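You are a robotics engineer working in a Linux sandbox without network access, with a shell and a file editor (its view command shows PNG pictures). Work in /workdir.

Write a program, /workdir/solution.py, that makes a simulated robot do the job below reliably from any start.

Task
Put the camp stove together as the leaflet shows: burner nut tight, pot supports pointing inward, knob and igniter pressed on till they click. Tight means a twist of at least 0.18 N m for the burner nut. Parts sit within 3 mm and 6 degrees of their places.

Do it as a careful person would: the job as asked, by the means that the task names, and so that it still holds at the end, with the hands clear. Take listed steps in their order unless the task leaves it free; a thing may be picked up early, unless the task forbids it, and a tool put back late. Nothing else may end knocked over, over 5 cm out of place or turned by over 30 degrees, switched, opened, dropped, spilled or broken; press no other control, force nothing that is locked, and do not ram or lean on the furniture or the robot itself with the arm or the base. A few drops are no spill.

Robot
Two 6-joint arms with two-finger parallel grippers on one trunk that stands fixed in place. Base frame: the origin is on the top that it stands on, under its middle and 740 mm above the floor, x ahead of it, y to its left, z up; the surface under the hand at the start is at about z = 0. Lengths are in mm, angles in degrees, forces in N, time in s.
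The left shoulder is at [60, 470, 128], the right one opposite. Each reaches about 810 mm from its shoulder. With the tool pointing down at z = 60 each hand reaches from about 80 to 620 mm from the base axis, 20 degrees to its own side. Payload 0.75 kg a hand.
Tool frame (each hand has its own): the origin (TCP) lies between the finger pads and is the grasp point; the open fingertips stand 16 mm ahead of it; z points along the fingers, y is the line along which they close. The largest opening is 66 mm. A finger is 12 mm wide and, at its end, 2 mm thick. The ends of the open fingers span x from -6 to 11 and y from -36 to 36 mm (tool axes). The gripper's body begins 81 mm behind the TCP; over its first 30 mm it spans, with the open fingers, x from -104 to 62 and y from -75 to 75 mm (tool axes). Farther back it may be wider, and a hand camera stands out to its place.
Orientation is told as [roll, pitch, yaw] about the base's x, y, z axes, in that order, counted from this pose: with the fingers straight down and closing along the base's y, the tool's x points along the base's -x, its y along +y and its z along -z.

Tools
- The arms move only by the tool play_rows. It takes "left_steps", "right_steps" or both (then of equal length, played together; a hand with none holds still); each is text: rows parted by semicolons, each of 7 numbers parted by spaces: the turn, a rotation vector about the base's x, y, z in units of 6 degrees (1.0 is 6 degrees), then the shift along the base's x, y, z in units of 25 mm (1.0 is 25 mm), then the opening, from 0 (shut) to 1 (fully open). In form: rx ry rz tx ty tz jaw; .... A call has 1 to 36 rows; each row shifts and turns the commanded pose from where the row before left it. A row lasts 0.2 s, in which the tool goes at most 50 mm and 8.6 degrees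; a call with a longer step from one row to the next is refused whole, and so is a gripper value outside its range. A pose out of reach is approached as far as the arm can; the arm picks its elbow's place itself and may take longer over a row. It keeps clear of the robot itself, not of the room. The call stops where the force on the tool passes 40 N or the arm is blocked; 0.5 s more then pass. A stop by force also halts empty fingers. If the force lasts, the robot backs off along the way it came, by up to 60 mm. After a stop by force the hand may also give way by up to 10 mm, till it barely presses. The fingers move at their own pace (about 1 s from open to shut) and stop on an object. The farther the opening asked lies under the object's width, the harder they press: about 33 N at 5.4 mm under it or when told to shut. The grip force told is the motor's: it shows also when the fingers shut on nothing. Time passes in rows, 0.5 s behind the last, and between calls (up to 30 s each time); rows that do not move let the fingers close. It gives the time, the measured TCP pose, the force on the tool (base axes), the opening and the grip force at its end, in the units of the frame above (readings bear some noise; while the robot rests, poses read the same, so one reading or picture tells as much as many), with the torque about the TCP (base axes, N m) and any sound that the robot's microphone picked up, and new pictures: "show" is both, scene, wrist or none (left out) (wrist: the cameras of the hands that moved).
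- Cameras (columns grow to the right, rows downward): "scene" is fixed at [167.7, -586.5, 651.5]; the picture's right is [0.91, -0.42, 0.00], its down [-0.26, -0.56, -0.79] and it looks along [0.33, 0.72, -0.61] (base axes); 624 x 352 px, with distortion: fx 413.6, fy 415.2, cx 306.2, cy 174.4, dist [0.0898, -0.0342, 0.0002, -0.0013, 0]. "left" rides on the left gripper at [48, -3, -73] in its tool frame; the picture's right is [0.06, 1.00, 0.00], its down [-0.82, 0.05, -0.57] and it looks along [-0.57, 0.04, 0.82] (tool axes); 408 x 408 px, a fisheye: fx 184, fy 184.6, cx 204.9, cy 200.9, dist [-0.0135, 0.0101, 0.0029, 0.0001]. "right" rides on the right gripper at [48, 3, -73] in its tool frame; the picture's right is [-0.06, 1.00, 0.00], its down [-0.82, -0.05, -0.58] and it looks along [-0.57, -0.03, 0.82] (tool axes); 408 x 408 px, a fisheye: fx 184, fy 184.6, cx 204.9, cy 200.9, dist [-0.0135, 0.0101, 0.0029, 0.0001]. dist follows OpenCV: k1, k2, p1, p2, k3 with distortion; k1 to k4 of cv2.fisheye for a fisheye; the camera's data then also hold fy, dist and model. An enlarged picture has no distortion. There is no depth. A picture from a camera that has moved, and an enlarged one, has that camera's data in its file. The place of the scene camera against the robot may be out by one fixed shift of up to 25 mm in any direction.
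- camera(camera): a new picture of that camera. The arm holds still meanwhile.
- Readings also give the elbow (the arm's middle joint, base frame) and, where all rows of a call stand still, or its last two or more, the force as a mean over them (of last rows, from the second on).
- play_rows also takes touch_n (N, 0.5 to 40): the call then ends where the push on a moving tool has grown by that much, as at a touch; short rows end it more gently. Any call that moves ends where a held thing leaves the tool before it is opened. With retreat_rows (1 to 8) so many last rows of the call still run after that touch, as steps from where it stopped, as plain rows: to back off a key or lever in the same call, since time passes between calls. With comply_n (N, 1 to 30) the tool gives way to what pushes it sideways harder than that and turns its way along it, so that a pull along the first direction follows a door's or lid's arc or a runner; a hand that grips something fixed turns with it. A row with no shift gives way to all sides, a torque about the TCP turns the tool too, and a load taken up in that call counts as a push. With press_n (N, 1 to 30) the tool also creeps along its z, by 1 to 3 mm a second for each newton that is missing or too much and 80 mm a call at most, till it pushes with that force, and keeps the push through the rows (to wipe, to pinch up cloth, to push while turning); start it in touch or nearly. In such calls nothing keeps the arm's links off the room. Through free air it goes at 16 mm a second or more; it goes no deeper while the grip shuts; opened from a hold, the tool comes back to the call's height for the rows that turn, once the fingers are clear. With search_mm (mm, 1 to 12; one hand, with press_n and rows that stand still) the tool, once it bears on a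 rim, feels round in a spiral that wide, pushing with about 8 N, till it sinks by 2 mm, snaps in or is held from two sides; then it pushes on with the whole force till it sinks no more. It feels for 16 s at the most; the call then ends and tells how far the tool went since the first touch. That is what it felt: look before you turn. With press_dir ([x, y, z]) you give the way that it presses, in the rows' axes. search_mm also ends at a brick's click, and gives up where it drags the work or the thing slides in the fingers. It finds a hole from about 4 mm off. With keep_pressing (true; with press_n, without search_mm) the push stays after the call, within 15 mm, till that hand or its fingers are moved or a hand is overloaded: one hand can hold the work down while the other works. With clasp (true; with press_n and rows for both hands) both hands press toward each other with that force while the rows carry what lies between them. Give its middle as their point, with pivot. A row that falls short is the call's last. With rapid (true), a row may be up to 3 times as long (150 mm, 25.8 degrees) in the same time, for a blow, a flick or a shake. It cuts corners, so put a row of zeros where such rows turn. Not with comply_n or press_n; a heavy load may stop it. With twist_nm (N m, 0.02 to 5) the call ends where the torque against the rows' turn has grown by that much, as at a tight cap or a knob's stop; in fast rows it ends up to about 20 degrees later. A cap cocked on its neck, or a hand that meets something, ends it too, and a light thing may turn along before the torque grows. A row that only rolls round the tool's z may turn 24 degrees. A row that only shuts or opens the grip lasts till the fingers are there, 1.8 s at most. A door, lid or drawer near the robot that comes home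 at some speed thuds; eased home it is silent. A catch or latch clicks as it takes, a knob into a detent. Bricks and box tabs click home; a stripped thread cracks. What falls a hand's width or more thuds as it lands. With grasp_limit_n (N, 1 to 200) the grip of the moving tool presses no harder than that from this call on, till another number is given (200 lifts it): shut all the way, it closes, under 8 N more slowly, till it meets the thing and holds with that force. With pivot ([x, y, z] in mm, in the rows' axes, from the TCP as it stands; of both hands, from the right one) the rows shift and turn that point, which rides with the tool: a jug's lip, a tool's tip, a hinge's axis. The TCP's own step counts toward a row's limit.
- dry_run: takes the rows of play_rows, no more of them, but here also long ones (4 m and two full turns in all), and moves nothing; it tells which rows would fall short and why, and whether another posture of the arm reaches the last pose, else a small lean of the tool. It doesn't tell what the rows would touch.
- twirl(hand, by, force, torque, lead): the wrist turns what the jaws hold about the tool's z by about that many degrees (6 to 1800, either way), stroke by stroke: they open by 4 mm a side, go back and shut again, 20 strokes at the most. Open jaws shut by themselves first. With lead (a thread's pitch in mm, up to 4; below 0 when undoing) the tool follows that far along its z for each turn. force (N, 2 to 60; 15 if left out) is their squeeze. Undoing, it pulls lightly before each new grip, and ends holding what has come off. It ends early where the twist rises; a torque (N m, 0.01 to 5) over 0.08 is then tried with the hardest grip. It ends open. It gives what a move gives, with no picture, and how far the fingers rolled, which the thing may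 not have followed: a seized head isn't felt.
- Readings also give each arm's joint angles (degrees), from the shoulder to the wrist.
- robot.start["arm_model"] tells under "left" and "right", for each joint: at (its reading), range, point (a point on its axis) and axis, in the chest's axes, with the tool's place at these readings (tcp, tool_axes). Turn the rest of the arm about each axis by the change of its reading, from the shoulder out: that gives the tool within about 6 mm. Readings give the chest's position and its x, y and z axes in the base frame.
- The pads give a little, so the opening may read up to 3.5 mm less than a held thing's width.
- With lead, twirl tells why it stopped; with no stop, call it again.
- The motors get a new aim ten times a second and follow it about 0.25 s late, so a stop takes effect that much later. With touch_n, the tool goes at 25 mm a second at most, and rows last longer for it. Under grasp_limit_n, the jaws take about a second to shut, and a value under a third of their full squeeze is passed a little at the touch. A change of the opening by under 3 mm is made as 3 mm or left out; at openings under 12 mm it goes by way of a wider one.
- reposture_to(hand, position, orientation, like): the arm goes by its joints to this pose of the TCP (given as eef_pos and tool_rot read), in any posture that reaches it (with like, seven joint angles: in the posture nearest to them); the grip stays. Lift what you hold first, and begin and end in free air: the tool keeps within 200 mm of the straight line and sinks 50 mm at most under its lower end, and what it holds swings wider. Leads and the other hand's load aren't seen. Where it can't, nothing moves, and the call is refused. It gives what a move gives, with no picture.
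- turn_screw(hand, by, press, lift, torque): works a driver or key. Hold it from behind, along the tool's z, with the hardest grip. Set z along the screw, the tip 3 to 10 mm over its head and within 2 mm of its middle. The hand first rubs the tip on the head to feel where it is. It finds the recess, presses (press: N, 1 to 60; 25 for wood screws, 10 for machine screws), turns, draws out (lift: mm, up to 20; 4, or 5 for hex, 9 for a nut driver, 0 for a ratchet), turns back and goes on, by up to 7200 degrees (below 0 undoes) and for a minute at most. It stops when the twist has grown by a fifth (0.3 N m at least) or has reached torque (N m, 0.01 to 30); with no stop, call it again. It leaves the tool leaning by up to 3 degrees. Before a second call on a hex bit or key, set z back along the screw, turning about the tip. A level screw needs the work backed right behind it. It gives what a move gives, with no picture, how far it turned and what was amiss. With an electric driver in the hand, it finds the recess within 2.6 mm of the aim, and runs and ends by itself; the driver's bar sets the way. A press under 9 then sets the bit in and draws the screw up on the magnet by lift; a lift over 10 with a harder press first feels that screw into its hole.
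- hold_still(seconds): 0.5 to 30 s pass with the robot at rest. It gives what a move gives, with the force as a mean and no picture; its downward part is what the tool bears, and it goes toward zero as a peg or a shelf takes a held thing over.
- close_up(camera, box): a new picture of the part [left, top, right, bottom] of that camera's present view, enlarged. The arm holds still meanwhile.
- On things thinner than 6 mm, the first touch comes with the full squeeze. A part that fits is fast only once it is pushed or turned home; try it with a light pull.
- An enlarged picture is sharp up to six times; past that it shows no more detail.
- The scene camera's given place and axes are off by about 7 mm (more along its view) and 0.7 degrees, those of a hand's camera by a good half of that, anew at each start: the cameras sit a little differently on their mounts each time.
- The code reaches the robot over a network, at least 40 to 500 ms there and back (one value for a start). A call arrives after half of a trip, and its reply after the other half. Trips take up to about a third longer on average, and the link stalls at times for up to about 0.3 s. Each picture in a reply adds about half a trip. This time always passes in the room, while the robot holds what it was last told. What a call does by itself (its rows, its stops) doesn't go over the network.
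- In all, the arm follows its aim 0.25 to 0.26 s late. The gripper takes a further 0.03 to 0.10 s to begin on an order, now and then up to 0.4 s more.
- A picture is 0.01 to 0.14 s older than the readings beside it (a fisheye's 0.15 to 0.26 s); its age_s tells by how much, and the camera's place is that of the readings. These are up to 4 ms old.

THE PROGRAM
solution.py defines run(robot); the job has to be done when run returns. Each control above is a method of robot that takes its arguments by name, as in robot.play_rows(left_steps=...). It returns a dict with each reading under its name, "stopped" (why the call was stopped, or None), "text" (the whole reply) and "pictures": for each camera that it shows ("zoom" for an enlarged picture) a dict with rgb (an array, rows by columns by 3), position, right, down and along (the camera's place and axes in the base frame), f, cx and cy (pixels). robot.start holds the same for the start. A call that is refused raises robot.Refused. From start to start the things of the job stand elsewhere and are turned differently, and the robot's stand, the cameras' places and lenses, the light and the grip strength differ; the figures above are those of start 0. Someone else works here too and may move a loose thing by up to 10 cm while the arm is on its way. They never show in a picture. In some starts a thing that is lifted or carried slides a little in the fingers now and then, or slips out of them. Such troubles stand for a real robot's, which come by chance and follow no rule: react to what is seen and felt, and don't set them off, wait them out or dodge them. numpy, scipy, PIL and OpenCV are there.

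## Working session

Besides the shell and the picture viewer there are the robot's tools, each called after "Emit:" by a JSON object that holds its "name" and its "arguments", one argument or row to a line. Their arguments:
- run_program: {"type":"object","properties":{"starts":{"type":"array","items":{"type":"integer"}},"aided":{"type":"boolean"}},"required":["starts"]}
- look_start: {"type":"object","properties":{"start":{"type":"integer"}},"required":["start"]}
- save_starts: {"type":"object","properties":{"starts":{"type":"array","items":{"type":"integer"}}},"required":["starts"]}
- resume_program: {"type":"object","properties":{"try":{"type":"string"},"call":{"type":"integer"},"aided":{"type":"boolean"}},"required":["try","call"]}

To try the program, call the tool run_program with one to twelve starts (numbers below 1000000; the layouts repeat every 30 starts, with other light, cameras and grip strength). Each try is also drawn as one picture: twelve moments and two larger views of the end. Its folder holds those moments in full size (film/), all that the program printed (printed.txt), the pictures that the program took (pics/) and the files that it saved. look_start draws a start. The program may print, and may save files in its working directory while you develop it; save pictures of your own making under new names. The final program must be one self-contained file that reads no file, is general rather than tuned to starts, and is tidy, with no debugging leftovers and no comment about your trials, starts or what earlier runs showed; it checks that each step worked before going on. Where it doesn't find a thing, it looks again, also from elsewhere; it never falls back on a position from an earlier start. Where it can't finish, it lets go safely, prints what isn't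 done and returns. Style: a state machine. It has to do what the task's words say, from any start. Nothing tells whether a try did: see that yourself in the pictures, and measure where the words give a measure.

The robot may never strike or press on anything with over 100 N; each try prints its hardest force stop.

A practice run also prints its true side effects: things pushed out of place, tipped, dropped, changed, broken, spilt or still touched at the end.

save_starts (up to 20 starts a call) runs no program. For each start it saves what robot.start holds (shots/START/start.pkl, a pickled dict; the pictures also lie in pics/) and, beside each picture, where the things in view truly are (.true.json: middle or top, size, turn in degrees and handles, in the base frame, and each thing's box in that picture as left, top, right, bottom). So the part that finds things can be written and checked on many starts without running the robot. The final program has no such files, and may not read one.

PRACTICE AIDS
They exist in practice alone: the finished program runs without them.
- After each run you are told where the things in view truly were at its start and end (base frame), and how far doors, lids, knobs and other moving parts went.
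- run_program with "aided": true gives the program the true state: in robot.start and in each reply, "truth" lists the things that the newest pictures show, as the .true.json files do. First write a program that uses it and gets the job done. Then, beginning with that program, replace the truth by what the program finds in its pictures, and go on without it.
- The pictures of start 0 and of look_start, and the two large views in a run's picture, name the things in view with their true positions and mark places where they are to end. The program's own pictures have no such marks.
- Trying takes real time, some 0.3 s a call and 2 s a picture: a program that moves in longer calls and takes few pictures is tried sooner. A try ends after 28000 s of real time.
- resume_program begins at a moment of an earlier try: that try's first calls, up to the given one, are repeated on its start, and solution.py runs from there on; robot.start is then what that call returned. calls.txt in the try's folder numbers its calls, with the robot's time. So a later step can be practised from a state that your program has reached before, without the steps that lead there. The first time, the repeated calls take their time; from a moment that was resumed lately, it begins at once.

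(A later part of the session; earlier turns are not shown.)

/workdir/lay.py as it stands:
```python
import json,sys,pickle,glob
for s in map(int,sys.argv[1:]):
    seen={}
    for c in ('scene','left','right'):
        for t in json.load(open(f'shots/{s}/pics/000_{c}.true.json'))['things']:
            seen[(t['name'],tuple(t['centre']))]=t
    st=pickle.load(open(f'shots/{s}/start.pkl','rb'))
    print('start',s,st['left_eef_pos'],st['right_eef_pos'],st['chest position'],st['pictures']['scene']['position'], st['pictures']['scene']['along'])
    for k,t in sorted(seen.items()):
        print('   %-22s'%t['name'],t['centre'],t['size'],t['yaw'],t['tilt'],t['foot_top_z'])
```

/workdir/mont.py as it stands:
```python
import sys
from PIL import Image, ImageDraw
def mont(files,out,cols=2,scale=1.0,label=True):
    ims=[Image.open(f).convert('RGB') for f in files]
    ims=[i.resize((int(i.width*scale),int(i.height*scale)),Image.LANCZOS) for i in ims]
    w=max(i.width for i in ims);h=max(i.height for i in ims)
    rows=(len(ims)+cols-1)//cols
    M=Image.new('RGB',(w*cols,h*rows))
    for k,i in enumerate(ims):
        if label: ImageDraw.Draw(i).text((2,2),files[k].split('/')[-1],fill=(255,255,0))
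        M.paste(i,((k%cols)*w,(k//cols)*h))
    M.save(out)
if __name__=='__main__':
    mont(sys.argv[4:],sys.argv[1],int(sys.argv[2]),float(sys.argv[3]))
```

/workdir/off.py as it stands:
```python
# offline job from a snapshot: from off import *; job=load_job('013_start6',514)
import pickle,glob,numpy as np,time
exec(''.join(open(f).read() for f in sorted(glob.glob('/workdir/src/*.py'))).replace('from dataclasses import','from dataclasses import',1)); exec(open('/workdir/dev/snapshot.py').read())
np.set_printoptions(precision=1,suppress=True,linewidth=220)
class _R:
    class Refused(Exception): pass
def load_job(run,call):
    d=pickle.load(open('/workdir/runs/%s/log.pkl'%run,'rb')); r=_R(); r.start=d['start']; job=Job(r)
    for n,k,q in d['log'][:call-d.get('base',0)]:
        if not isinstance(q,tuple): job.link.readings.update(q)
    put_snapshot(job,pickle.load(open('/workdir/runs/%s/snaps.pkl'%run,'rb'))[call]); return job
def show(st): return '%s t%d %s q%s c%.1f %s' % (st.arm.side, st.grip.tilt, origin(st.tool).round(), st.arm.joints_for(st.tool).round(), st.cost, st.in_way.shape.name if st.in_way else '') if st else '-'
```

```bash
cd /workdir && grep -v truth runs/018_start3/say.txt | cut -c1-170 | head -90; ls runs/018_start3 runs/018_start3/pics | head -60
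```

```text
[0 0s] PREPARE
[3 7s]     see fingers 0.98 74 at [273.1 427.5 214.8] off [-0.1 -0.1  0.2  0.2 -1.4 -0.8]
[4 7s]     see fingers 0.99 74 at [ 274.5 -426.6  214.4] off [ 0.1  0.  -0.2 -0.1  2.7  1.3]
[4 7s] SURVEY
[6 12s]     seek GREEN 0.86 [197.9  92.6] 90
[7 12s]     see stove base 0.96 253 at [195.9  88.5  -2.6] off [-2.  -0.6  4.8 -4.1  2.  -2.6]
[7 12s]   missing ['wooden block', 'air collar', 'wind guard', 'burner head', 'flame disc', 'burner nut', 'igniter', 'gas knob'] leaflet None
[7 12s] CALIBRATE
[9 19s]     seek GREEN 0.88 [197.3  89.9] 90
[10 19s]     see stove base 0.96 239 at [198.2  86.4   1.7] off [-2.1 -0.1  4.5 -3.5 -0.9  1.7]
[10 19s]    cal 0.1 [ 0.   0.1  0.1 -2.   0.3 -0.   0.   0.  -0.   0.  -0.  -0. ] [182.9  84.4  94.6]
[12 24s]     see stove base 0.97 233 at [180.8  84.   -1. ] off [ 0.  -0.  -0.1 -0.2  2.1 -1. ]
[12 24s]    cal 0.3 [-0.  -0.3  0.5 -2.   0.4  1.   0.   0.   0.   0.   0.   0. ] [180.2  86.2  93.5]
[14 29s]     see stove base 0.86 208 at [179.9  86.   -0.2] off [-0.   0.1  0.  -0.2  0.2 -0.2]
[14 29s]    cal 0.4 [-0.  -0.3  0.4 -2.   0.4  1.   0.   0.   0.  -0.   0.  -0. ] [180.   85.8  93.5]
[16 35s]     see stove base 0.96 213 at [179.1  85.3   0. ] off [-0.1  0.1 -0.1 -0.5  1.   0. ]
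[16 35s]    cal 0.6 [-0.  -0.3  0.5 -2.   0.4  1.1 -0.  -0.   0.  -0.3 -0.3 -0. ] [179.4  85.6  93.4]
[18 45s]     see stove base 0.94 246 at [179.5  85.1  -0.2] off [ 0.  -0.1 -0.  -0.6 -0.  -0.2]
[18 45s]    cal 0.6 [-0.  -0.3  0.5 -2.   0.4  1.  -0.  -0.   0.  -0.4 -0.5 -0. ] [179.4  85.5  93.4]
[21 59s]     seek GREEN 0.7 [198.5  71.3] 120
[22 59s]     see stove base 0.25 63 at [198.5  77.   -8.3] off [-0.2  3.   4.5  5.  -2.8 -8.3]
[22 59s] !!! calibrate: the stove is not where it was
[22 59s] RECOVER
[25 66s] SURVEY
[28 74s]     seek GREEN 0.87 [180.8  89. ] 90
[29 74s]     see stove base 0.96 243 at [179.2  85.5   0. ] off [-0.  -0.   3.5 -3.5  1.6  0. ]
[29 74s]   missing ['wooden block', 'air collar', 'wind guard', 'burner head', 'flame disc', 'burner nut', 'igniter', 'gas knob'] leaflet None
[29 74s] CALIBRATE
[31 78s]     seek GREEN 0.86 [178.6  88.4] 90
[32 78s]     see stove base 0.96 239 at [179.6  85.4  -0.1] off [-0.   0.   3.5 -3.  -1.  -0.1]
[32 78s]    cal 0.1 [-0.   0.1  0.1 -2.   0.4 -0.   0.   0.  -0.  -0.   0.  -0. ] [183.   84.5  94.6]
[34 83s]     see stove base 0.97 232 at [180.8  84.4  -0.5] off [-0.1 -0.1 -0.   0.   2.2 -0.5]
[34 83s]    cal 0.5 [ 0.  -0.2  0.4 -2.   0.4  1.   0.   0.   0.   0.   0.   0. ] [180.2  85.3  93.5]
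[36 88s]     see stove base 0.86 207 at [180.1  85.2  -0.2] off [-0.   0.1  0.  -0.1  0.1 -0.2]
[36 88s]    cal 0.3 [-0.  -0.1  0.3 -2.   0.4  1.   0.   0.   0.  -0.   0.   0. ] [180.2  85.1  93.5]
[38 95s]     see stove base 0.96 213 at [179.3  84.1  -0.1] off [-0.1  0.1 -0.1 -0.8  1.  -0.1]
[38 95s]    cal 0.6 [-0.  -0.1  0.3 -2.   0.5  1.1  0.  -0.1  0.  -0.4 -0.2  0. ] [179.6  84.9  93.4]
[40 105s]     see stove base 0.94 245 at [179.2  84.6  -0.2] off [ 0.1 -0.2  0.  -0.3  0.4 -0.2]
[40 105s]    cal 0.6 [ 0.  -0.2  0.3 -2.   0.4  1.1 -0.  -0.   0.  -0.4 -0.4  0. ] [179.5  84.8  93.4]
[43 119s]     seek GREEN 0.71 [198.8  72. ] 120
[44 119s]     see stove base 0.26 65 at [198.7  76.8  -8.1] off [-0.3  3.1  5.3  4.2 -2.4 -8.1]
[44 119s] !!! calibrate: the stove is not where it was
[44 119s] RECOVER
[47 126s] SURVEY
[50 133s]     seek GREEN 0.87 [179.5  89.3] 90
[51 133s]     see stove base 0.96 243 at [179.3  84.7   0.2] off [-0.   0.   3.4 -4.6  0.2  0.2]
[51 133s]   missing ['wooden block', 'air collar', 'wind guard', 'burner head', 'flame disc', 'burner nut', 'igniter', 'gas knob'] leaflet None
[51 133s] CALIBRATE
[53 138s]     seek GREEN 0.86 [178.1  87. ] 90
[54 138s]     see stove base 0.96 237 at [179.5  84.8   0.3] off [-0.   0.   3.4 -2.3 -1.5  0.3]
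[54 138s]    cal 0.1 [ 0.   0.1  0.1 -2.   0.4 -0.   0.   0.  -0.  -0.   0.  -0. ] [182.6  84.5  94.6]
[56 143s]     see stove base 0.97 233 at [180.7  84.4  -1.1] off [ 0.  -0.1 -0.   0.1  1.9 -1.1]
[56 143s]    cal 0.4 [ 0.  -0.4  0.6 -2.   0.3  0.9  0.   0.   0.   0.   0.   0. ] [180.1  86.5  93.6]
[58 148s]     see stove base 0.85 207 at [180.   86.4  -0.6] off [ 0.   0.1  0.  -0.1  0.  -0.6]
[58 148s]    cal 0.4 [-0.  -0.2  0.4 -2.   0.4  1.   0.   0.   0.  -0.  -0.  -0. ] [180.3  85.6  93.6]
[60 154s]     see stove base 0.96 217 at [179.3  84.9   0.1] off [-0.1  0.1 -0.1 -0.6  1.   0.1]
[60 154s]    cal 0.7 [ 0.  -0.2  0.4 -2.   0.5  1.1 -0.  -0.   0.  -0.3 -0.3 -0. ] [179.6  85.3  93.4]
[62 164s]     see stove base 0.94 244 at [179.5  85.1  -0. ] off [ 0.1 -0.1 -0.  -0.2  0.1 -0. ]
[62 164s]    cal 0.5 [-0.  -0.2  0.4 -2.   0.4  1.1 -0.  -0.   0.  -0.4 -0.4  0. ] [179.6  85.2  93.4]
[65 178s]     seek GREEN 0.7 [198.1  72.1] 120
[66 178s]     see stove base 0.15 33 at [188.2  65.4  -5. ] off [ 0.2 -2.1 -9.4 -0.9 11.9 -5. ]
[66 178s] !!! calibrate: the stove is not where it was
[66 178s] RECOVER
[69 185s] SURVEY
[72 193s]     seek GREEN 0.88 [179.5  89.8] 90
[73 193s]     see stove base 0.96 245 at [179.4  85.1   0.2] off [-0.  -0.   3.5 -4.7  0.1  0.2]
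[73 193s]   missing ['wooden block', 'air collar', 'wind guard', 'burner head', 'flame disc', 'burner nut', 'igniter', 'gas knob'] leaflet None
[73 193s] CALIBRATE
[75 197s]     seek GREEN 0.86 [178.6  88.1] 90
[76 197s]     see stove base 0.96 238 at [179.6  85.    0.1] off [-0.  -0.   3.5 -3.1 -1.   0.1]
[76 197s]    cal 0.1 [ 0.   0.1  0.1 -1.9  0.4 -0.   0.   0.  -0.  -0.  -0.  -0. ] [182.9  84.3  94.6]
[78 203s]     see stove base 0.97 233 at [180.8  84.4  -0.7] off [ 0.  -0.1 -0.1  0.3  2.2 -0.7]
[78 203s]    cal 0.6 [-0.  -0.2  0.4 -2.   0.4  1.   0.   0.   0.   0.   0.   0. ] [180.4  85.6  93.5]
[80 208s]     see stove base 0.86 207 at [180.5  85.1  -0.3] off [-0.   0.1  0.  -0.5 -0.1 -0.3]
[80 208s]    cal 0.6 [-0.  -0.2  0.3 -2.   0.4  1.   0.   0.   0.  -0.   0.  -0. ] [180.5  85.2  93.5]
[82 214s]     see stove base 0.96 213 at [179.4  84.8  -0. ] off [-0.1  0.1 -0.1 -0.3  1.2 -0. ]
[82 214s]    cal 0.6 [ 0.  -0.2  0.3 -2.   0.5  1.1  0.  -0.   0.  -0.2 -0.4 -0. ] [179.7  85.   93.4]
[84 224s]     see stove base 0.93 227 at [180.   84.8  -0. ] off [-0.  -0.2 -0.  -0.3 -0.3 -0. ]
[84 224s]    cal 0.6 [ 0.  -0.2  0.4 -2.   0.4  1.  -0.  -0.   0.  -0.4 -0.5 -0. ] [179.6  84.9  93.4]
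[87 239s]     seek GREEN 0.71 [197.7  71.9] 120
[88 239s]     see stove base 0.15 30 at [205.6  63.    2.2] off [  1.6  -1.6 -10.8 -11.7  -2.4   2.2]
[88 239s] !!! calibrate: the stove is not where it was
[88 239s] RECOVER
[91 246s] SURVEY
[94 253s]     seek GREEN 0.87 [180.1  89.5] 90
[95 253s]     see stove base 0.96 244 at [179.8  84.8   0.2] off [-0.  -0.   3.5 -4.8  0.4  0.2]
[95 253s]   missing ['wooden block', 'air collar', 'wind guard', 'burner head', 'flame disc', 'burner nut', 'igniter', 'gas knob'] leaflet None
[95 253s] CALIBRATE
[97 258s]     seek GREEN 0.86 [178.4  87.8] 90
[98 258s]     see stove base 0.96 238 at [179.7  84.9   0. ] off [-0.  -0.   3.5 -2.9 -1.4  0. ]
runs/018_start3:
calls.txt
film
film.png
log.pkl
pics
printed.txt
say.txt
snaps.pkl
solution.py

runs/018_start3/pics:
000_left.json
000_left.png
000_right.json
000_right.png
000_scene.json
000_scene.png
004_zoom.json
004_zoom.png
005_zoom.json
005_zoom.png
008_left.json
008_left.png
009_zoom.json
009_zoom.png
012_left.json
012_left.png
013_zoom.json
013_zoom.png
016_zoom.json
016_zoom.png
018_zoom.json
018_zoom.png
022_zoom.json
022_zoom.png
025_zoom.json
025_zoom.png
029_right.json
029_right.png
030_zoom.json
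030_zoom.png
039_left.json
039_left.png
040_zoom.json
040_zoom.png
042_left.json
042_left.png
043_zoom.json
043_zoom.png
046_zoom.json
046_zoom.png
049_zoom.json
049_zoom.png
052_zoom.json
052_zoom.png
055_zoom.json
055_zoom.png
059_right.json
059_right.png
```

```bash
cd /workdir && python3 mont.py t/m.png 2 1.5 runs/018_start3/pics/029_right.png runs/018_start3/pics/030_zoom.png && cat dev/hooks.py && cat vw.py
```

```text
# ---- dev hooks
import pickle as _pickle, os as _os, time as _time, traceback as _tb, builtins as _b
np.set_printoptions(precision=1, suppress=True, linewidth=220)
DBG = {'n': 0, 'draw': _os.environ.get('DRAW'), 'robot': None, 'out': None, 'job': None, 'from': int(_os.environ.get('FROM', 0))}
class Recorder:
    def __init__(s, robot):
        s._r = robot; s.start = robot.start; s.Refused = robot.Refused; s.log = []; s.truth = {}; s.t = 0; s.snaps = {}; s.base = 0
        if SNAP:
            import base64, zlib
            first, s.snap, s.base = _pickle.loads(zlib.decompress(base64.b64decode(SNAP)))
            s.start = {**first, **robot.start, 'pictures': first['pictures'], 'arm_model': first['arm_model'], 'chest position': first['chest position']}
        s._see(robot.start)
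    def _see(s, r):
        for t in r.get('truth') or []:
            if t['name'] != 'pot support':
                o = s.truth.get(t['name'])
                if o and t['name'] not in ('leaflet',) and (length(np.subtract(o['centre'], t['centre'])) > 3 or abs(wrap(o['yaw'] - t['yaw'])) > 3 or abs(o['tilt'] - t['tilt']) > 3):
                    say('      truth', t['name'], t['centre'], t['yaw'], t['tilt'])
                s.truth[t['name']] = t
        s.t = r.get('time_s', s.t)
    def __getattr__(s, name):
        def f(**k):
            try: r = getattr(s._r, name)(**k)
            except s.Refused as e:
                s.log.append((name, k, ('refused', str(e)))); raise
            q = dict(r)
            q['pictures'] = {c: dict(p, rgb=cv2.imencode('.png', p['rgb'])[1]) for c, p in (r.get('pictures') or {}).items()} if not _os.environ.get('REPLAY') else {}
            s.log.append((name, k, q)); s._see(r)
            extra = [l for l in r['text'].split('\n') if not l.startswith(('left_', 'right_', 'chest', 'time_s', 'stops so far')) and 'joints allow' not in l] if name not in ('camera', 'close_up') else []
            if extra or r['stopped']: say('   <%s>' % name, r['stopped'], ' | '.join(extra)[:400])
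            return r
        return f
def say(*a):
    r = DBG['robot']; _b.print('[%d %.0fs]' % (r.base + len(r.log), r.t) if r else '', *[round(float(x), 2) if isinstance(x, (float, np.floating)) else x for x in a], file=DBG['out'], flush=True)
def print(*a):
    r = DBG['robot']; _b.print('[%d]' % (r.base + len(r.log)), *a)
    if DBG['out']: say('!!!', *a)
def rd(a): r = a.link.readings; return 'F', np.array(r[a.side + '_force']), 'tw %.3f' % a.twist, 'w', r[a.side + '_width']
_NAMES = {}
_match = View.match
def _dmatch(self, expected, edges_from, reach, doubt, turns=((0, 0, 0),), blockers=None):
    m = _match(self, expected, edges_from, reach, doubt, turns, blockers)
    DBG['last'] = (self, expected, edges_from, reach, doubt, turns, blockers, m)
    if not (reach[0] == 12 and reach[1] == 1.5): DBG['narrow'] = m.share
    name = getattr(getattr(edges_from, '__self__', None), 'name', 'fingers')
    if not (reach[0] == 12 and reach[1] == 1.5) or m.share > DBG['narrow'] + .06: say('    see', name, '%.2f %d' % (m.share, m.found), 'at', origin(m.pose), 'off', to_vector(inverse(expected) @ m.pose))
    n = DBG['robot'].base + len(DBG['robot'].log) if DBG['robot'] else 0
    if DBG['draw'] and n >= DBG['from']:
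        im = cv2.resize(self.picture['rgb'], None, fx=2, fy=2, interpolation=cv2.INTER_CUBIC)
        for pose, col in ((expected, (0, 0, 255)), (m.pose, (255, 0, 255))):
            e = edges_from(self.eye_in(pose))
            if blockers is not None: e = e[self.shows(pose, e[:, :3], blockers)]
            for u in self.pixels(pose, e[:, :3]):
                if np.abs(u).max() < 3000: cv2.circle(im, tuple(int(round(x)) for x in (u + .5) * 2 - .5), 1 if col[0] == 0 else 2, col, -1)
        cv2.putText(im, '%d %s %.2f %d' % (n, name, m.share, m.found), (8, 36), 0, 1.1, (255, 255, 0), 2)
        _os.makedirs(DBG['draw'], exist_ok=True); DBG['n'] += 1
        cv2.imwrite('%s/%04d_%03d.jpg' % (DBG['draw'], n, DBG['n']), im[..., ::-1])
    return m
View.match = _dmatch
_seek = View.seek
def _dseek(self, colour, *a, **k):
    s, p = _seek(self, colour, *a, **k)
    if s > .25: say('    seek', colour.name, s, origin(p)[:2], round(bearing(p[:3, 0])))
    return s, p
View.seek = _dseek
def _show(st): return '%s t%d %s q%s c%.1f' % (st.arm.side, st.grip.tilt, origin(st.tool).round(), st.arm.joints_for(st.tool)[2:].round(), st.cost) if st else '-'
def _state(name):
    f = getattr(Job, name)
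    def g(self):
        DBG['job'] = self
        if name != 'plan': say(name.upper())
        else: DBG['robot'].snaps.setdefault(DBG['robot'].base + len(DBG['robot'].log), take_snapshot(self))
        if name == 'plan' and globals().get('STOP') and STOP(self): say('STOPPED by dev'); return State.DONE
        r = f(self)
        if name == 'plan' and self.move: say('PLAN', self.work.name, self.move.piece.shape.name, 'seat' if self.move.seat else 'table', _show(self.move.take), '->', _show(self.move.put))
        if name == 'survey': say('  missing', [p.shape.name for p in self.scene.missing()], 'leaflet', None if self.scene.leaflet.lost else origin(self.scene.leaflet.pose))
        return r
    setattr(Job, name, g)
for _s in State:
    if _s is not State.DONE: _state(_s.name.lower())
def _after(cls, name, tell):
    f = getattr(cls, name)
    def g(self, *a, **k):
        r = f(self, *a, **k); tell(self, r, *a, **k); return r
    setattr(cls, name, g)
def _rel(a):
    j = DBG['job']; m = j.move
    if m and m.seat and m.piece.carrier is a and j.goal is not None: return to_vector(inverse(j.goal) @ m.piece.pose)
    return origin(inverse(j.scene.stove.pose) @ a.pose @ FINGERTIPS)
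_after(Calibration, 'add', lambda s, r, v, m: say('   cal %.1f' % r, s.errors[s.arms.index(v.arm)], s.place))
_after(Arm, 'settle', lambda s, r, pose, point=FINGERTIPS, **k: say('   settle', origin(s.pose @ point) - origin(pose @ point)))
_after(Arm, 'set_jaw', lambda s, r, w: say('   jaw', w, *rd(s)) if w == 0 else None)
_after(Arm, 'press', lambda s, r, pose, point, force, **k: say('   press', force, _rel(s), *rd(s)))
_after(Arm, 'roll', lambda s, r, angle, *a, **k: say('   roll %.0f at %.1f' % (angle, s.joints[5]), _rel(s), *rd(s)) if s.jaw == 0 else None)
_after(Arm, 'follow', lambda s, r, path, rest=1, touching=False, **k: say('   touch', _rel(s), *rd(s)) if touching else None)
_run = run
def _resume(rec):
    job = DBG['job'] = Job(rec); put_snapshot(job, rec.snap); job.prepare = job.plan
    if globals().get('experiment'): experiment(job)
    else: job.run()
if SNAP: _run = _resume
def run(robot):
    rec = DBG['robot'] = Recorder(robot); t0 = _time.process_time()
    if not _os.environ.get('REPLAY'): DBG['out'] = open('say.txt', 'w')
    try: _run(rec)
    except Exception:
        if _os.environ.get('REPLAY'): raise
        print(_tb.format_exc())
    finally:
        _b.print('cpu %.0f s, %d calls' % (_time.process_time() - t0, len(rec.log)))
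        if not _os.environ.get('REPLAY'): 
            _pickle.dump(dict(start=rec.start, log=rec.log, base=rec.base), open('log.pkl', 'wb')); _pickle.dump(rec.snaps, open('snaps.pkl', 'wb'))
# from vw import * : offline views
from off import *
class StubArm:
    def __init__(s,d): s.__dict__.update(d); s.width=float(s.width); s.wood=s.wood.astype(np.float32)
    def pose_at(s,q): return forward(s.shoulder,q+s.offsets)
def views(run): return pickle.load(open('/workdir/runs/%s/views.pkl'%run,'rb'))
def mk(d): return View(dict(d['picture'],rgb=cv2.imdecode(d['picture']['rgb'],1)),StubArm(d['arm']))
def blk(d): return None if d['blockers'] is None else [Solid(*s) for s in d['blockers']]
def draw(v,shape,poses,blockers=None,text='',k=2):
    im=cv2.resize(v.picture['rgb'],None,fx=k,fy=k,interpolation=cv2.INTER_CUBIC)
    for pose,col in zip(poses,((255,0,255),(0,0,255),(0,255,0))):
        e=shape.edges(v.eye_in(pose))
        if blockers is not None: e=e[v.shows(pose,e[:,:3],blockers)]
        for u in v.pixels(pose,e[:,:3]):
            if np.abs(u).max()<3000: cv2.circle(im,tuple(int(round(x)) for x in (u+.5)*k-.5),2 if col[0] else 1,col,-1)
    cv2.putText(im,text,(8,36),0,1.0,(255,255,0),2); return im
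def sheet(ims,cols,path='/workdir/t/m.png',scale=1):
    h=max(i.shape[0] for i in ims); w=max(i.shape[1] for i in ims); rows=(len(ims)+cols-1)//cols; S=np.zeros((rows*h,cols*w,3),np.uint8)
    for n,i in enumerate(ims): S[n//cols*h:n//cols*h+i.shape[0],n%cols*w:n%cols*w+i.shape[1]]=i
    cv2.imwrite(path,cv2.resize(S,None,fx=scale,fy=scale,interpolation=cv2.INTER_AREA)[...,::-1])
```

View /workdir/t/m.png

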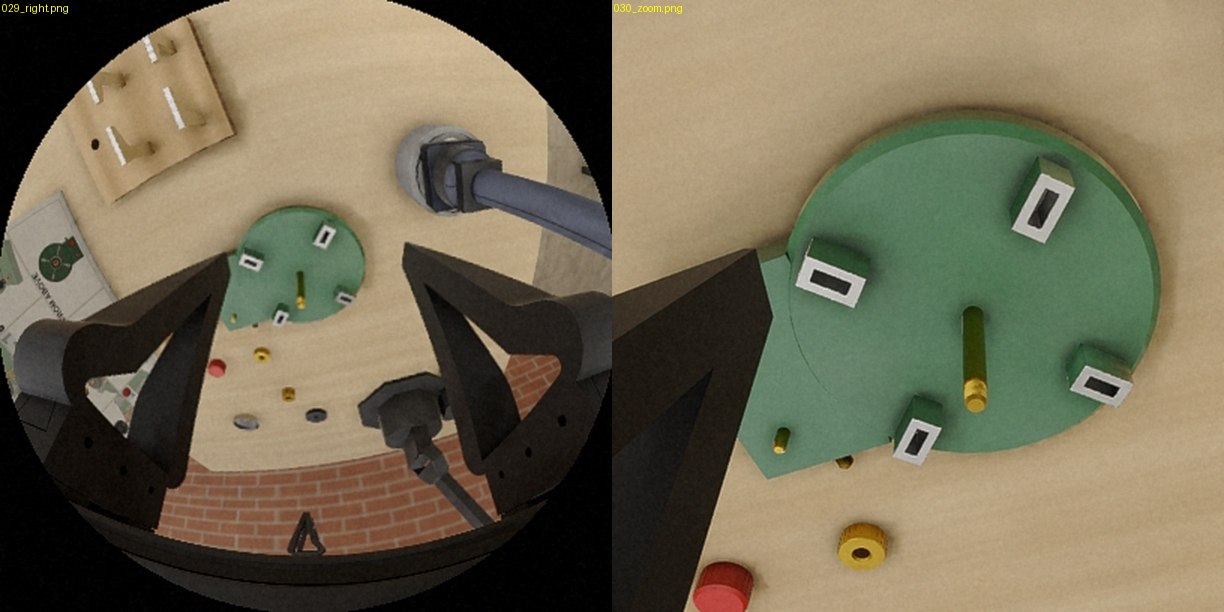

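```bash
cd /workdir && cut -c1-170 runs/018_start1/say.txt | awk -F'[][ ]' '$2>=70 && $2<=185'
```

```text
[72 171s]     seek BRASS 0.97 [479.2  80.2] 0
[73 171s]     see air collar 0.50 50 at [479.6  81.1   6.6] off [-0.4 -1.2 -0.   0.3  1.   6.6]
[73 171s]     see burner nut 0.00 0 at [479.2  80.2   0. ] off [0. 0. 0. 0. 0. 0.]
[83 189s]   missing [] leaflet [ 632. -142.    0.]
[83 189s] PLAN LIFT air collar seat left t30 [477.  81.  23.] q[ 72.  36.  57. -81.] c0.2 -> left t30 [349. -93.  45.] q[ 62.  20.  48. -36.] c0.2
[83 189s] GRIP
[85 208s]     see air collar 0.51 48 at [484.   76.7   5.8] off [-0.6 -0.1 -0.   4.4 -4.5  5.8]
[87 212s]     see air collar 0.49 44 at [483.7  76.7  -0.3] off [ 0.1 -0.1  0.  -0.3  0.  -0.3]
[87 212s] !!! grip: the air collar is not seen where it was
[87 212s] RECOVER
[90 222s] SURVEY
[92 226s]     seek BRASS 0.95 [484.1  84. ] 0
[93 226s]     see air collar 0.40 36 at [486.2  82.9   4.8] off [ 0.6  0.5 -0.   2.  -1.1  4.8]
[93 226s]     see burner nut 0.43 21 at [486.   84.5  -0.5] off [ 0.4 -0.2  0.   1.9  0.5 -0.5]
[95 231s]     seek BRASS 0.95 [479.4  79.4] 0
[96 231s]     see air collar 0.44 44 at [478.7  81.4   7.2] off [-0.2 -0.5 -0.  -0.6  2.   7.2]
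[96 231s]     see burner nut 0.00 0 at [479.4  79.4   0. ] off [0. 0. 0. 0. 0. 0.]
[98 235s]     seek BRASS 0.96 [482.4  79.5] 0
[99 235s]     see air collar 0.43 43 at [482.6  80.7   7.7] off [-0.2 -0.9 -0.   0.1  1.2  7.7]
[99 235s]     see burner nut 0.00 0 at [482.4  79.5   0. ] off [0. 0. 0. 0. 0. 0.]
[101 239s]     seek BRASS 0.96 [482.4  79.5] 0
[102 239s]     see air collar 0.54 54 at [479.5  80.7  13.1] off [-0.1  0.1  0.  -2.9  1.2 13.1]
[102 239s]     see burner nut 0.00 0 at [482.4  79.5   0. ] off [0. 0. 0. 0. 0. 0.]
[102 239s]   missing [] leaflet [ 632. -142.    0.]
[102 239s] PLAN LIFT air collar seat left t30 [477.  82.  23.] q[ 87.  19.  33. -30.] c0.8 -> left t30 [349. -93.  45.] q[ 62.  20.  48. -36.] c0.2
[102 239s] GRIP
[104 258s]     see air collar 0.51 47 at [484.1  81.3   5. ] off [-0.1 -0.2 -0.   4.7  0.6  5. ]
[106 261s]     see air collar 0.47 42 at [484.2  81.6  -0.3] off [ 0.1  0.   0.   0.1  0.3 -0.3]
[106 261s] !!! grip: the air collar is not seen where it was
[106 261s] RECOVER
[109 271s] SURVEY
[111 274s]     seek BRASS 0.96 [485.5  82.8] 0
[112 274s]     see air collar 0.46 46 at [482.8  84.8  10.4] off [-1.3  0.3 -0.  -2.7  2.  10.4]
[112 274s]     see burner nut 0.34 14 at [487.1  83.5  -1.2] off [ 0.1 -0.2 -0.   1.6  0.7 -1.2]
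[114 279s]     seek BRASS 0.92 [479.1  81. ] 0
[115 279s]     see air collar 0.46 46 at [482.6  80.9   3.7] off [-0.8 -0.3 -0.   3.4 -0.1  3.7]
[115 279s]     see burner nut 0.00 0 at [479.1  81.    0. ] off [0. 0. 0. 0. 0. 0.]
[117 283s]     seek BRASS 0.97 [483.7  79. ] 0
[118 283s]     see air collar 0.55 55 at [480.   81.5  11.7] off [ 0.9 -1.6  0.  -3.8  2.5 11.7]
[118 283s]     see burner nut 0.00 0 at [483.7  79.    0. ] off [0. 0. 0. 0. 0. 0.]
[118 283s]   missing [] leaflet [ 632. -142.    0.]
[118 283s] PLAN DRAG stove base table right t0 [353. -92.  76.] q[80.  1. 74.  1.] c0.0 -> right t0 [282. -22.  76.] q[73.  1. 76. 12.] c0.0
[118 283s] GRIP
[121 306s]     see stove base 0.94 222 at [351.  -94.8   0.2] off [ 0.   0.1 -0.  -0.4  0.   0.2]
[123 310s]     see stove base 0.93 207 at [351.3 -94.7   0.6] off [-0.   0.1  0.   0.1 -0.2  0.6]
[127 319s]    settle [0.8 0.5 1.4]
[128 321s]    jaw 0 F [ 3.8  5.  -0.2] tw 0.001 w 8.6
[128 321s] DRAG
[129 321s]       truth camp stove base [294.0, -23.0, 43.0] 86.0 0
[129 326s]    touch [82.3 65.1 56.7] F [-1.5 -9.9 -1.4] tw 0.041 w 8.6
[133 332s]     see stove base 0.94 217 at [273.6 -23.2  -0.1] off [ -0.    0.2 -11.6   0.5   1.2  -0.1]
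[133 332s] PLAN LIFT air collar seat left t0 [477.  82.  21.] q[ 47.   4.  82. 144.] c0.5 -> left t0 [275. -27.  43.] q[59.  4. 79.  4.] c0.2
[133 332s] GRIP
[137 360s]     see air collar 0.51 45 at [492.8  78.3   8.4] off [-0.3  0.2 -0.  12.9 -3.2  8.4]
[139 365s]     see air collar 0.43 39 at [495.2  77.5   3.8] off [-0.1  0.5  0.   2.4 -0.8  3.8]
[139 365s] !!! grip: the air collar is not seen where it was
[139 365s] RECOVER
[142 371s] SURVEY
[144 378s]     seek BRASS 0.93 [483.3  83.4] 0
[145 378s]     see air collar 0.49 49 at [482.9  84.6  10.3] off [-1.4 -0.2 -0.  -0.4  1.2 10.3]
[145 378s]     see burner nut 0.00 0 at [483.3  83.4   0. ] off [0. 0. 0. 0. 0. 0.]
[147 383s]     seek BRASS 0.94 [478.9  80.3] 0
[148 383s]     see air collar 0.47 45 at [484.1  80.8   2.1] off [-0.4  0.4  0.   5.1  0.5  2.1]
[148 383s]     see burner nut 0.00 0 at [478.9  80.3   0. ] off [0. 0. 0. 0. 0. 0.]
[150 387s]     seek BRASS 0.93 [481.2  78.9] 0
[151 387s]     see air collar 0.49 49 at [480.6  80.5  10.3] off [-0.8 -1.4 -0.  -0.5  1.6 10.3]
[151 387s]     see burner nut 0.00 0 at [481.2  78.9   0. ] off [0. 0. 0. 0. 0. 0.]
[153 391s]     seek BRASS 0.99 [483.8  78.3] 0
[154 391s]     see air collar 0.52 51 at [482.5  80.4   9.2] off [ 0.1 -1.9  0.  -1.3  2.1  9.2]
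[154 391s]     see burner nut 0.00 0 at [483.8  78.3   0. ] off [0. 0. 0. 0. 0. 0.]
[154 391s]   missing [] leaflet [ 632. -142.    0.]
[154 391s] PLAN LIFT air collar seat left t10 [484.  80.  22.] q[ 57.  11.  70. -51.] c0.7 -> left t10 [274. -25.  44.] q[74.  4. 62. -7.] c0.1
[154 391s] GRIP
[156 408s]     see air collar 0.46 41 at [486.7  78.4   5.9] off [ 0.4 -0.6  0.   4.2 -2.   5.9]
[156 408s] !!! grip: the air collar is not seen where it was
[156 408s] RECOVER
[159 413s] SURVEY
[161 416s]     seek BRASS 0.94 [483.8  82.5] 0
[162 416s]     see air collar 0.41 27 at [487.5  81.4   1.2] off [ 0.5  0.6 -0.   3.7 -1.   1.2]
[162 416s]     see burner nut 0.26 11 at [485.8  84.7   2.1] off [-0.1 -0.3  0.   2.   2.2  2.1]
[164 421s]     seek BRASS 0.86 [417.1 225.3] 0
[165 421s]     see air collar 0.90 91 at [424.9 229.7  -0.6] off [ 0.6  0.   0.   7.7  4.4 -0.6]
[165 421s]     see burner nut 0.56 54 at [437.8 236.1 -12.1] off [  0.    0.8  -0.   20.6  10.8 -12.1]
[165 421s]   missing [] leaflet [ 632. -142.    0.]
[165 421s] PLAN LIFT air collar seat left t10 [426. 229.  22.] q[105.   2.  46.   5.] c0.0 -> left t10 [274. -25.  44.] q[74.  4. 62. -7.] c0.1
[165 421s] GRIP
[167 438s]     see air collar 0.89 88 at [424.1 228.   -1.3] off [ 0.2  0.1 -0.  -0.7 -1.7 -1.3]
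[169 442s]     see air collar 0.90 89 at [424.  227.9   0.1] off [ 0.1  0.   0.  -0.1 -0.   0.1]
[173 450s]    settle [-0.7 -0.1 -0.3]
[174 452s]    jaw 0 F [-2.1  1.9  1. ] tw 0.029 w 22.9
[174 452s] LIFT
[175 452s]       truth brass air collar [421.0, 231.0, 30.0] -23.0 0
[176 455s]       truth brass air collar [422.0, 231.0, 131.0] -23.0 0
[177 458s]     see air collar 0.98 63 at [424.7 228.2 122. ] off [ 0.2 -0.1 -0.   0.  -0.1  0.1]
[177 458s] APPROACH
[178 458s]       truth brass air collar [272.0, -20.0, 130.0] -47.0 0
[179 463s]     see stove base 0.96 195 at [273.4 -22.4   0.4] off [ 0.  -0.1  0.   0.8  0.2  0.4]
[180 463s]     see air collar 0.96 62 at [275.7 -21.8 121.4] off [-0.  0.  0. -0. -0. -0.]
[181 463s]       truth brass air collar [273.0, -21.0, 105.0] -47.0 0
[181 467s] ALIGN
[182 467s]     see stove base 0.96 171 at [273.6 -22.6   0.7] off [ 0.1 -0.2 -0.1 -0.2 -0.2  0.7]
[183 467s]     see air collar 0.96 62 at [276.  -22.3  95.3] off [ 0. -0. -0. -0.  0.  0.]
[183 467s] TAP
[184 467s]       truth brass air collar [270.0, -21.0, 96.0] -47.0 0
[185 472s]    settle [-0.4 -0.3 -1.8]
```

```bash
cd /workdir && grep -E "PLAN|!!!" runs/018_start1/say.txt | cut -c1-190; python3 lay.py 1
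```

```text
[83 189s] PLAN LIFT air collar seat left t30 [477.  81.  23.] q[ 72.  36.  57. -81.] c0.2 -> left t30 [349. -93.  45.] q[ 62.  20.  48. -36.] c0.2
[87 212s] !!! grip: the air collar is not seen where it was
[102 239s] PLAN LIFT air collar seat left t30 [477.  82.  23.] q[ 87.  19.  33. -30.] c0.8 -> left t30 [349. -93.  45.] q[ 62.  20.  48. -36.] c0.2
[106 261s] !!! grip: the air collar is not seen where it was
[118 283s] PLAN DRAG stove base table right t0 [353. -92.  76.] q[80.  1. 74.  1.] c0.0 -> right t0 [282. -22.  76.] q[73.  1. 76. 12.] c0.0
[133 332s] PLAN LIFT air collar seat left t0 [477.  82.  21.] q[ 47.   4.  82. 144.] c0.5 -> left t0 [275. -27.  43.] q[59.  4. 79.  4.] c0.2
[139 365s] !!! grip: the air collar is not seen where it was
[154 391s] PLAN LIFT air collar seat left t10 [484.  80.  22.] q[ 57.  11.  70. -51.] c0.7 -> left t10 [274. -25.  44.] q[74.  4. 62. -7.] c0.1
[156 408s] !!! grip: the air collar is not seen where it was
[165 421s] PLAN LIFT air collar seat left t10 [426. 229.  22.] q[105.   2.  46.   5.] c0.0 -> left t10 [274. -25.  44.] q[74.  4. 62. -7.] c0.1
[196 493s] PLAN LIFT wind guard seat left t0 [371.  97.  19.] q[82.  4. 66. -4.] c0.0 -> left t0 [275. -26.  59.] q[58.  4. 81.  4.] c0.0
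[229 568s] PLAN LIFT burner head seat right t20 [ 581. -151.   31.] q[61.  0. 56. -2.] c0.0 -> right t20 [273. -23.  74.] q[96.  2. 45. -6.] c0.0
[260 647s] PLAN LIFT flame disc seat left t0 [473. 139.  17.] q[66.  4. 73. -2.] c0.9 -> left t0 [275. -27.  83.] q[55.  4. 85.  4.] c0.0
[292 724s] PLAN LIFT burner nut seat left t10 [490.  79.  19.] q[55. -3. 70. 38.] c0.3 -> left t10 [274. -24.  94.] q[69.  2. 70.  5.] c0.3
[318 792s] PLAN RUN_DOWN burner nut seat right t0 [273. -22. 101.] q[  71.    1.   80. -146.] c0.0 -> -
[423 1054s] PLAN LIFT pot support seat right t0 [ 368. -358.   48.] q[121.   1.  55. -70.] c0.1 -> right t0 [230. -67.  66.] q[93.  1. 67. 20.] c0.0
[451 1130s] PLAN LIFT pot support seat right t0 [ 431. -366.   48.] q[108.   1.  59. -74.] c0.1 -> right t0 [310. -69.  66.] q[ 83.   1.  71. -79.] c0.1
[480 1207s] PLAN LIFT pot support seat right t0 [ 436. -285.   48.] q[ 99.   1.  62. 116.] c0.2 -> right t0 [232.  13.  66.] q[ 69.   1.  77. 113.] c0.2
[549 1365s] PLAN LIFT pot support seat right t0 [ 371. -279.   48.] q[112.   1.  58. 122.] c0.2 -> right t0 [313.  11.  66.] q[  56.    1.   83. -165.] c0.8
[595 1476s] !!! plan: no hand can bring the igniter home
[635 1572s] !!! plan: no hand can bring the igniter home
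[675 1668s] !!! plan: no hand can bring the igniter home
[716 1768s] !!! plan: no hand can bring the igniter home
[756 1862s] !!! plan: no hand can bring the igniter home
[797 1959s] !!! plan: no hand can bring the igniter home
[801 1989s] !!! Not done: igniter, gas knob.
start 1 [288.2, 7.6, 216.8] [335.3, -248.6, 242.2] [-0.1, 0.0, 128.1] [-415.3  966.7 1061.8] [ 0.4804 -0.6641 -0.5729]
   brass air collar       [421.0, 230.0, 9.0] [24.0, 23.0, 18.0] -23.0 0 [0.0, 18.0]
   burner nut             [487.0, 81.0, 6.0] [26.0, 25.0, 12.0] -171.0 0 [0.0, 12.0]
   camp stove base        [371.0, -90.0, 43.0] [160.0, 206.0, 85.0] 98.0 0 [0.0, 85.0]
   copper burner head     [578.0, -150.0, 12.0] [38.0, 36.0, 23.0] -117.0 0 [0.0, 23.0]
   flame disc             [468.0, 142.0, 5.0] [46.0, 44.0, 9.0] 157.0 0 [0.0, 9.0]
   leaflet                [717.0, -138.0, 133.0] [420.0, 193.0, 265.0] -91.0 0 [0.0, 265.0]
   pot support            [364.0, -353.0, 43.0] [40.0, 5.0, 74.0] -94.0 0 [6.0, 80.0]
   pot support            [368.0, -285.0, 43.0] [40.0, 5.0, 74.0] 86.0 0 [6.0, 80.0]
   pot support            [429.0, -357.0, 43.0] [40.0, 5.0, 74.0] -94.0 0 [6.0, 80.0]
   pot support            [433.0, -289.0, 43.0] [40.0, 5.0, 74.0] 86.0 0 [6.0, 80.0]
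   push igniter           [274.0, -286.0, 10.0] [20.0, 20.0, 33.0] -55.0 90 [-4.0, 24.0]
   red gas knob           [568.0, 158.0, 10.0] [30.0, 30.0, 19.0] -53.0 0 [0.0, 19.0]
   slotted wooden block   [431.0, -323.0, 10.0] [150.0, 180.0, 20.0] -94.0 0 [0.0, 20.0]
   wind guard             [367.0, 101.0, 7.0] [58.0, 58.0, 13.0] -114.0 0 [0.0, 13.0]
```

```bash
cd /workdir && cut -c1-170 runs/018_start1/say.txt | awk -F'[][ ]' '$2>=28 && $2<=73' | grep -v "see igniter 0.[0-4]"
```

```text
[28 64s]     see stove base 0.92 240 at [341.7 -98.6  -0.5] off [ 0.3  0.1 -0.1 -0.5  0.5 -0.5]
[28 64s]    cal 0.7 [-0.  -0.1 -0.1 -3.6 -0.7  3.2  0.   0.   0.  -0.1  0.  -0. ] [341.1 -99.2  97.2]
[30 70s]     see stove base 0.96 220 at [340.2 -98.2  -0.6] off [-0.1 -0.5  0.   1.1  0.8 -0.6]
[30 70s]    cal 0.7 [ 0.  -0.1 -0.1 -3.6 -1.   3.3  0.1  0.2  0.  -0.2 -0.3  0. ] [ 340.9 -100.3   97.1]
[32 81s]     see stove base 0.94 218 at [ 341.1 -100.6    0.7] off [ 0.1  0.1 -0.  -0.3 -0.1  0.7]
[32 81s]    cal 0.7 [ 0.  -0.  -0.2 -3.6 -1.   3.4  0.2  0.3  0.1 -0.3 -0.3 -0. ] [ 341.2 -100.8   97. ]
[35 94s]     seek GREEN 0.83 [331.3 -96.7] 100
[36 94s]     see stove base 0.95 252 at [333.  -93.5  -4.5] off [ 2.2  0.4  1.5  2.9 -2.2 -4.5]
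[36 94s]    cal 0.2 [-0.8  0.3 -0.5 -1.1 -1.6  2.   0.  -0.   0.  -0.   0.   0. ] [357.8 -92.6  98.7]
[38 100s]     see stove base 0.96 243 at [361.5 -95.8  -0.9] off [-0.1  0.2  0.  -3.7 -3.2 -0.9]
[38 100s]    cal 0.7 [ 0.2 -0.5  0.4 -1.2 -1.7  3.7 -0.  -0.1  0.1  0.1 -0.1  0. ] [352. -94.  98.]
[40 106s]     see stove base 0.76 187 at [352.2 -94.3  -0. ] off [-0.   0.   0.1 -0.4 -0.2 -0. ]
[40 106s]    cal 0.5 [ 0.2 -0.5  0.4 -1.2 -1.6  3.7 -0.  -0.1  0.1  0.1 -0.1  0. ] [352.1 -94.   98. ]
[42 113s]     see stove base 0.95 240 at [355.3 -95.6   0.1] off [-1.1  0.5 -0.1 -2.  -3.   0.1]
[42 113s]    cal 1.2 [ 0.2 -0.3  0.2 -0.9 -1.1  3.7  0.2 -0.6  0.1 -0.1 -0.5  0. ] [351.1 -94.4  97.9]
[44 124s]     see stove base 0.96 220 at [351.7 -94.8  -0.1] off [-0.2 -0.1  0.  -0.5 -0.5 -0.1]
[44 124s]    cal 0.7 [ 0.2 -0.3  0.1 -0.8 -1.   3.8  0.3 -0.7  0.1  0.  -0.5 -0. ] [351.  -94.4  97.9]
[44 124s] SURVEY
[46 130s]     seek GREY 0.51 [327.3 -96.8] 5
[47 130s]     see pot support 0.11 13 at [ 283.9 -134.5    6.8] off [-0.9  0.5  4.6  2.5  1.3  0.8]
[47 130s]     seek BRASS 0.3 [ 21.3 -40.8] 0
[47 130s]     seek GREY 0.3 [  93.3 -390.8] 0
[47 130s]     seek COPPER 0.81 [ 555.3 -148.8] 0
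[48 130s]     see burner head 0.34 42 at [ 558.5 -147.9   -2.8] off [ 0.2 -0.3 -0.   3.2  0.9 -2.8]
[48 130s]     seek DARK 0.3 [293.3 -96.8] 0
[48 130s]     seek BRASS 0.3 [ 21.3 -36.8] 0
[48 130s]     seek DARK 0.3 [ 21.3 -38.8] 0
[48 130s]     seek RED 0.3 [ 25.3 -36.8] 0
[50 136s]     seek GREY 0.51 [341.3 -98.5] 5
[51 136s]     see pot support 0.15 16 at [ 395. -130.    7.] off [-0.3  0.5  2.8  6.8 -3.6  1. ]
[51 136s]     seek BRASS 0.3 [281.3 -96.5] 0
[51 136s]     seek GREY 0.99 [369.3  99.5] 0
[52 136s]     see wind guard 0.74 139 at [369.  100.1  -0.3] off [ 0.1 -0.1 -0.  -0.3  0.5 -0.3]
[52 136s]     seek COPPER 0.78 [ 575.3 -150.5] 0
[53 136s]     see burner head 0.77 96 at [ 581.9 -150.5   -0.7] off [ 0.7 -0.6  0.   6.6 -0.  -0.7]
[53 136s]     seek DARK 0.49 [ 649.3 -268.5] 0
[54 136s]     see flame disc 0.34 32 at [ 645.4 -281.7   -1. ] off [ -0.5   0.1   0.   -3.9 -13.2  -1. ]
[54 136s]     seek BRASS 0.3 [283.3 -98.5] 0
[54 136s]     seek DARK 0.79 [ 277.3 -284.5] -150
[55 136s]     see igniter 0.69 106 at [ 290.  -278.3    7.9] off [-5.4 -0.4 -0.   2.1  1.   2.4]
[55 136s]     seek RED 0.64 [681.3  27.5] 0
[56 136s]     see gas knob 0.27 31 at [693.5  31.6   3.1] off [-0.2  0.2  0.  12.2  4.   3.1]
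[58 147s]     seek GREY 0.46 [ 401.7 -322.9] 85
[59 147s]     see pot support 0.83 102 at [ 372.8 -273.7    9. ] off [-1.  -0.2  1.5  2.5  0.6  3. ]
[59 147s]     seek BRASS 1.0 [483.7  73.1] 0
[60 147s]     see air collar 0.41 41 at [486.9  76.9  -0.3] off [-0.4  0.1  0.   3.2  3.8 -0.3]
[60 147s]     see burner nut 0.74 72 at [490.   80.   -0.6] off [ 0.1 -0.8 -0.   6.3  6.9 -0.6]
[60 147s]     seek BRASS 1.0 [483.7  73.1] 0
[61 147s]     see air collar 0.38 31 at [486.2  76.1   0.9] off [-0.3  0.3  0.   2.5  3.   0.9]
[61 147s]     see burner nut 0.00 0 at [483.7  73.1   0. ] off [0. 0. 0. 0. 0. 0.]
[61 147s]     seek DARK 0.97 [467.7 137.1] 0
[62 147s]     see flame disc 0.76 96 at [470.6 141.7  -1.4] off [-0.1  0.2  0.   2.9  4.6 -1.4]
[62 147s]     seek RED 0.93 [561.7 147.1] 0
[63 147s]     see gas knob 0.83 99 at [571.  158.4  -1.5] off [ 0.2 -0.1  0.   9.3 11.3 -1.5]
[65 157s]     seek BRASS 0.3 [ 364.8 -163.8] 0
[67 160s]     seek BRASS 0.3 [ 281.9 -105.1] 0
[69 163s]     seek BRASS 0.3 [  19.2 -399.9] 0
[72 171s]     seek BRASS 0.97 [479.2  80.2] 0
[73 171s]     see air collar 0.50 50 at [479.6  81.1   6.6] off [-0.4 -1.2 -0.   0.3  1.   6.6]
[73 171s]     see burner nut 0.00 0 at [479.2  80.2   0. ] off [0. 0. 0. 0. 0. 0.]
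```

```bash
cd /workdir && cut -c1-170 runs/018_start1/say.txt | awk -F'[][ ]' '$2>=590 && $2<=640' | grep -v "see igniter 0.[0-4]"
```

```text
[592 1474s] CHECK
[594 1476s]     see stove base 0.95 116 at [271.4 -27.7   0.1] off [-0.1  0.1  0.   0.2  0.3  0.1]
[595 1476s]     see pot support 0.85 103 at [315.7  14.7  25.8] off [ 0.2 -1.2 -0.   1.3  0.4  1.8]
[595 1476s] !!! plan: no hand can bring the igniter home
[595 1476s] RECOVER
[598 1498s] SURVEY
[600 1504s]     seek DARK 0.36 [  3. -52.] 0
[602 1509s]     seek DARK 0.3 [ 19.5 -39.8] 0
[604 1512s]     seek DARK 0.32 [ 269.8 -293.4] 90
[606 1516s]     seek DARK 0.3 [342.3 -72.3] 0
[608 1520s]     seek DARK 0.3 [ 627.1 -329.2] 0
[610 1523s]     seek DARK 0.3 [248.7 -94.8] 0
[612 1527s]     seek DARK 0.3 [207.8 -40.9] 0
[615 1535s]     seek DARK 0.54 [111.6 370.8] -150
[618 1540s]     seek DARK 0.3 [210.6 -41.1] 0
[620 1544s]     seek DARK 0.3 [344.6   3.3] 0
[622 1548s]     seek DARK 0.31 [628.   63.7] -60
[624 1551s]     seek DARK 0.51 [339.7  31.7] 180
[625 1551s]     see igniter 0.51 55 at [365.9  41.8  10.2] off [-11.   -0.2  -0.   -0.2  11.4  -9.1]
[625 1551s]     see igniter 0.50 42 at [353.   36.6  12.6] off [14.   0.2  0.  -2.6 13.3 11.6]
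[625 1551s]     see igniter 0.52 71 at [332.6  31.6  10.1] off [ 8.8 -0.2  0.  -0.1 -0.2  9.4]
[625 1551s]     see igniter 0.58 67 at [341.3   8.1  10. ] off [ -6.    0.3   0.   -0.  -17.9   1. ]
[627 1557s]     seek DARK 0.32 [283.7  44.9] -90
[627 1557s]   missing ['igniter'] leaflet [ 632. -142.    0.]
[627 1557s] SURVEY
[630 1564s]     seek DARK 0.39 [  9.1 -51.4] 180
[632 1568s]     seek DARK 0.3 [206.9 -43.7] 0
[634 1572s]     seek DARK 0.48 [ 270.8 -290.8] 90
[635 1572s]     see igniter 0.67 56 at [ 290.5 -279.5    7.8] off [ 9.4 -0.5 -0.   2.2  5.9 -5.5]
[635 1572s]   missing [] leaflet [ 632. -142.    0.]
[635 1572s] !!! plan: no hand can bring the igniter home
[635 1572s] RECOVER
[638 1597s] SURVEY
[640 1600s]     seek DARK 0.39 [ 12.3 -51.1] 180
```

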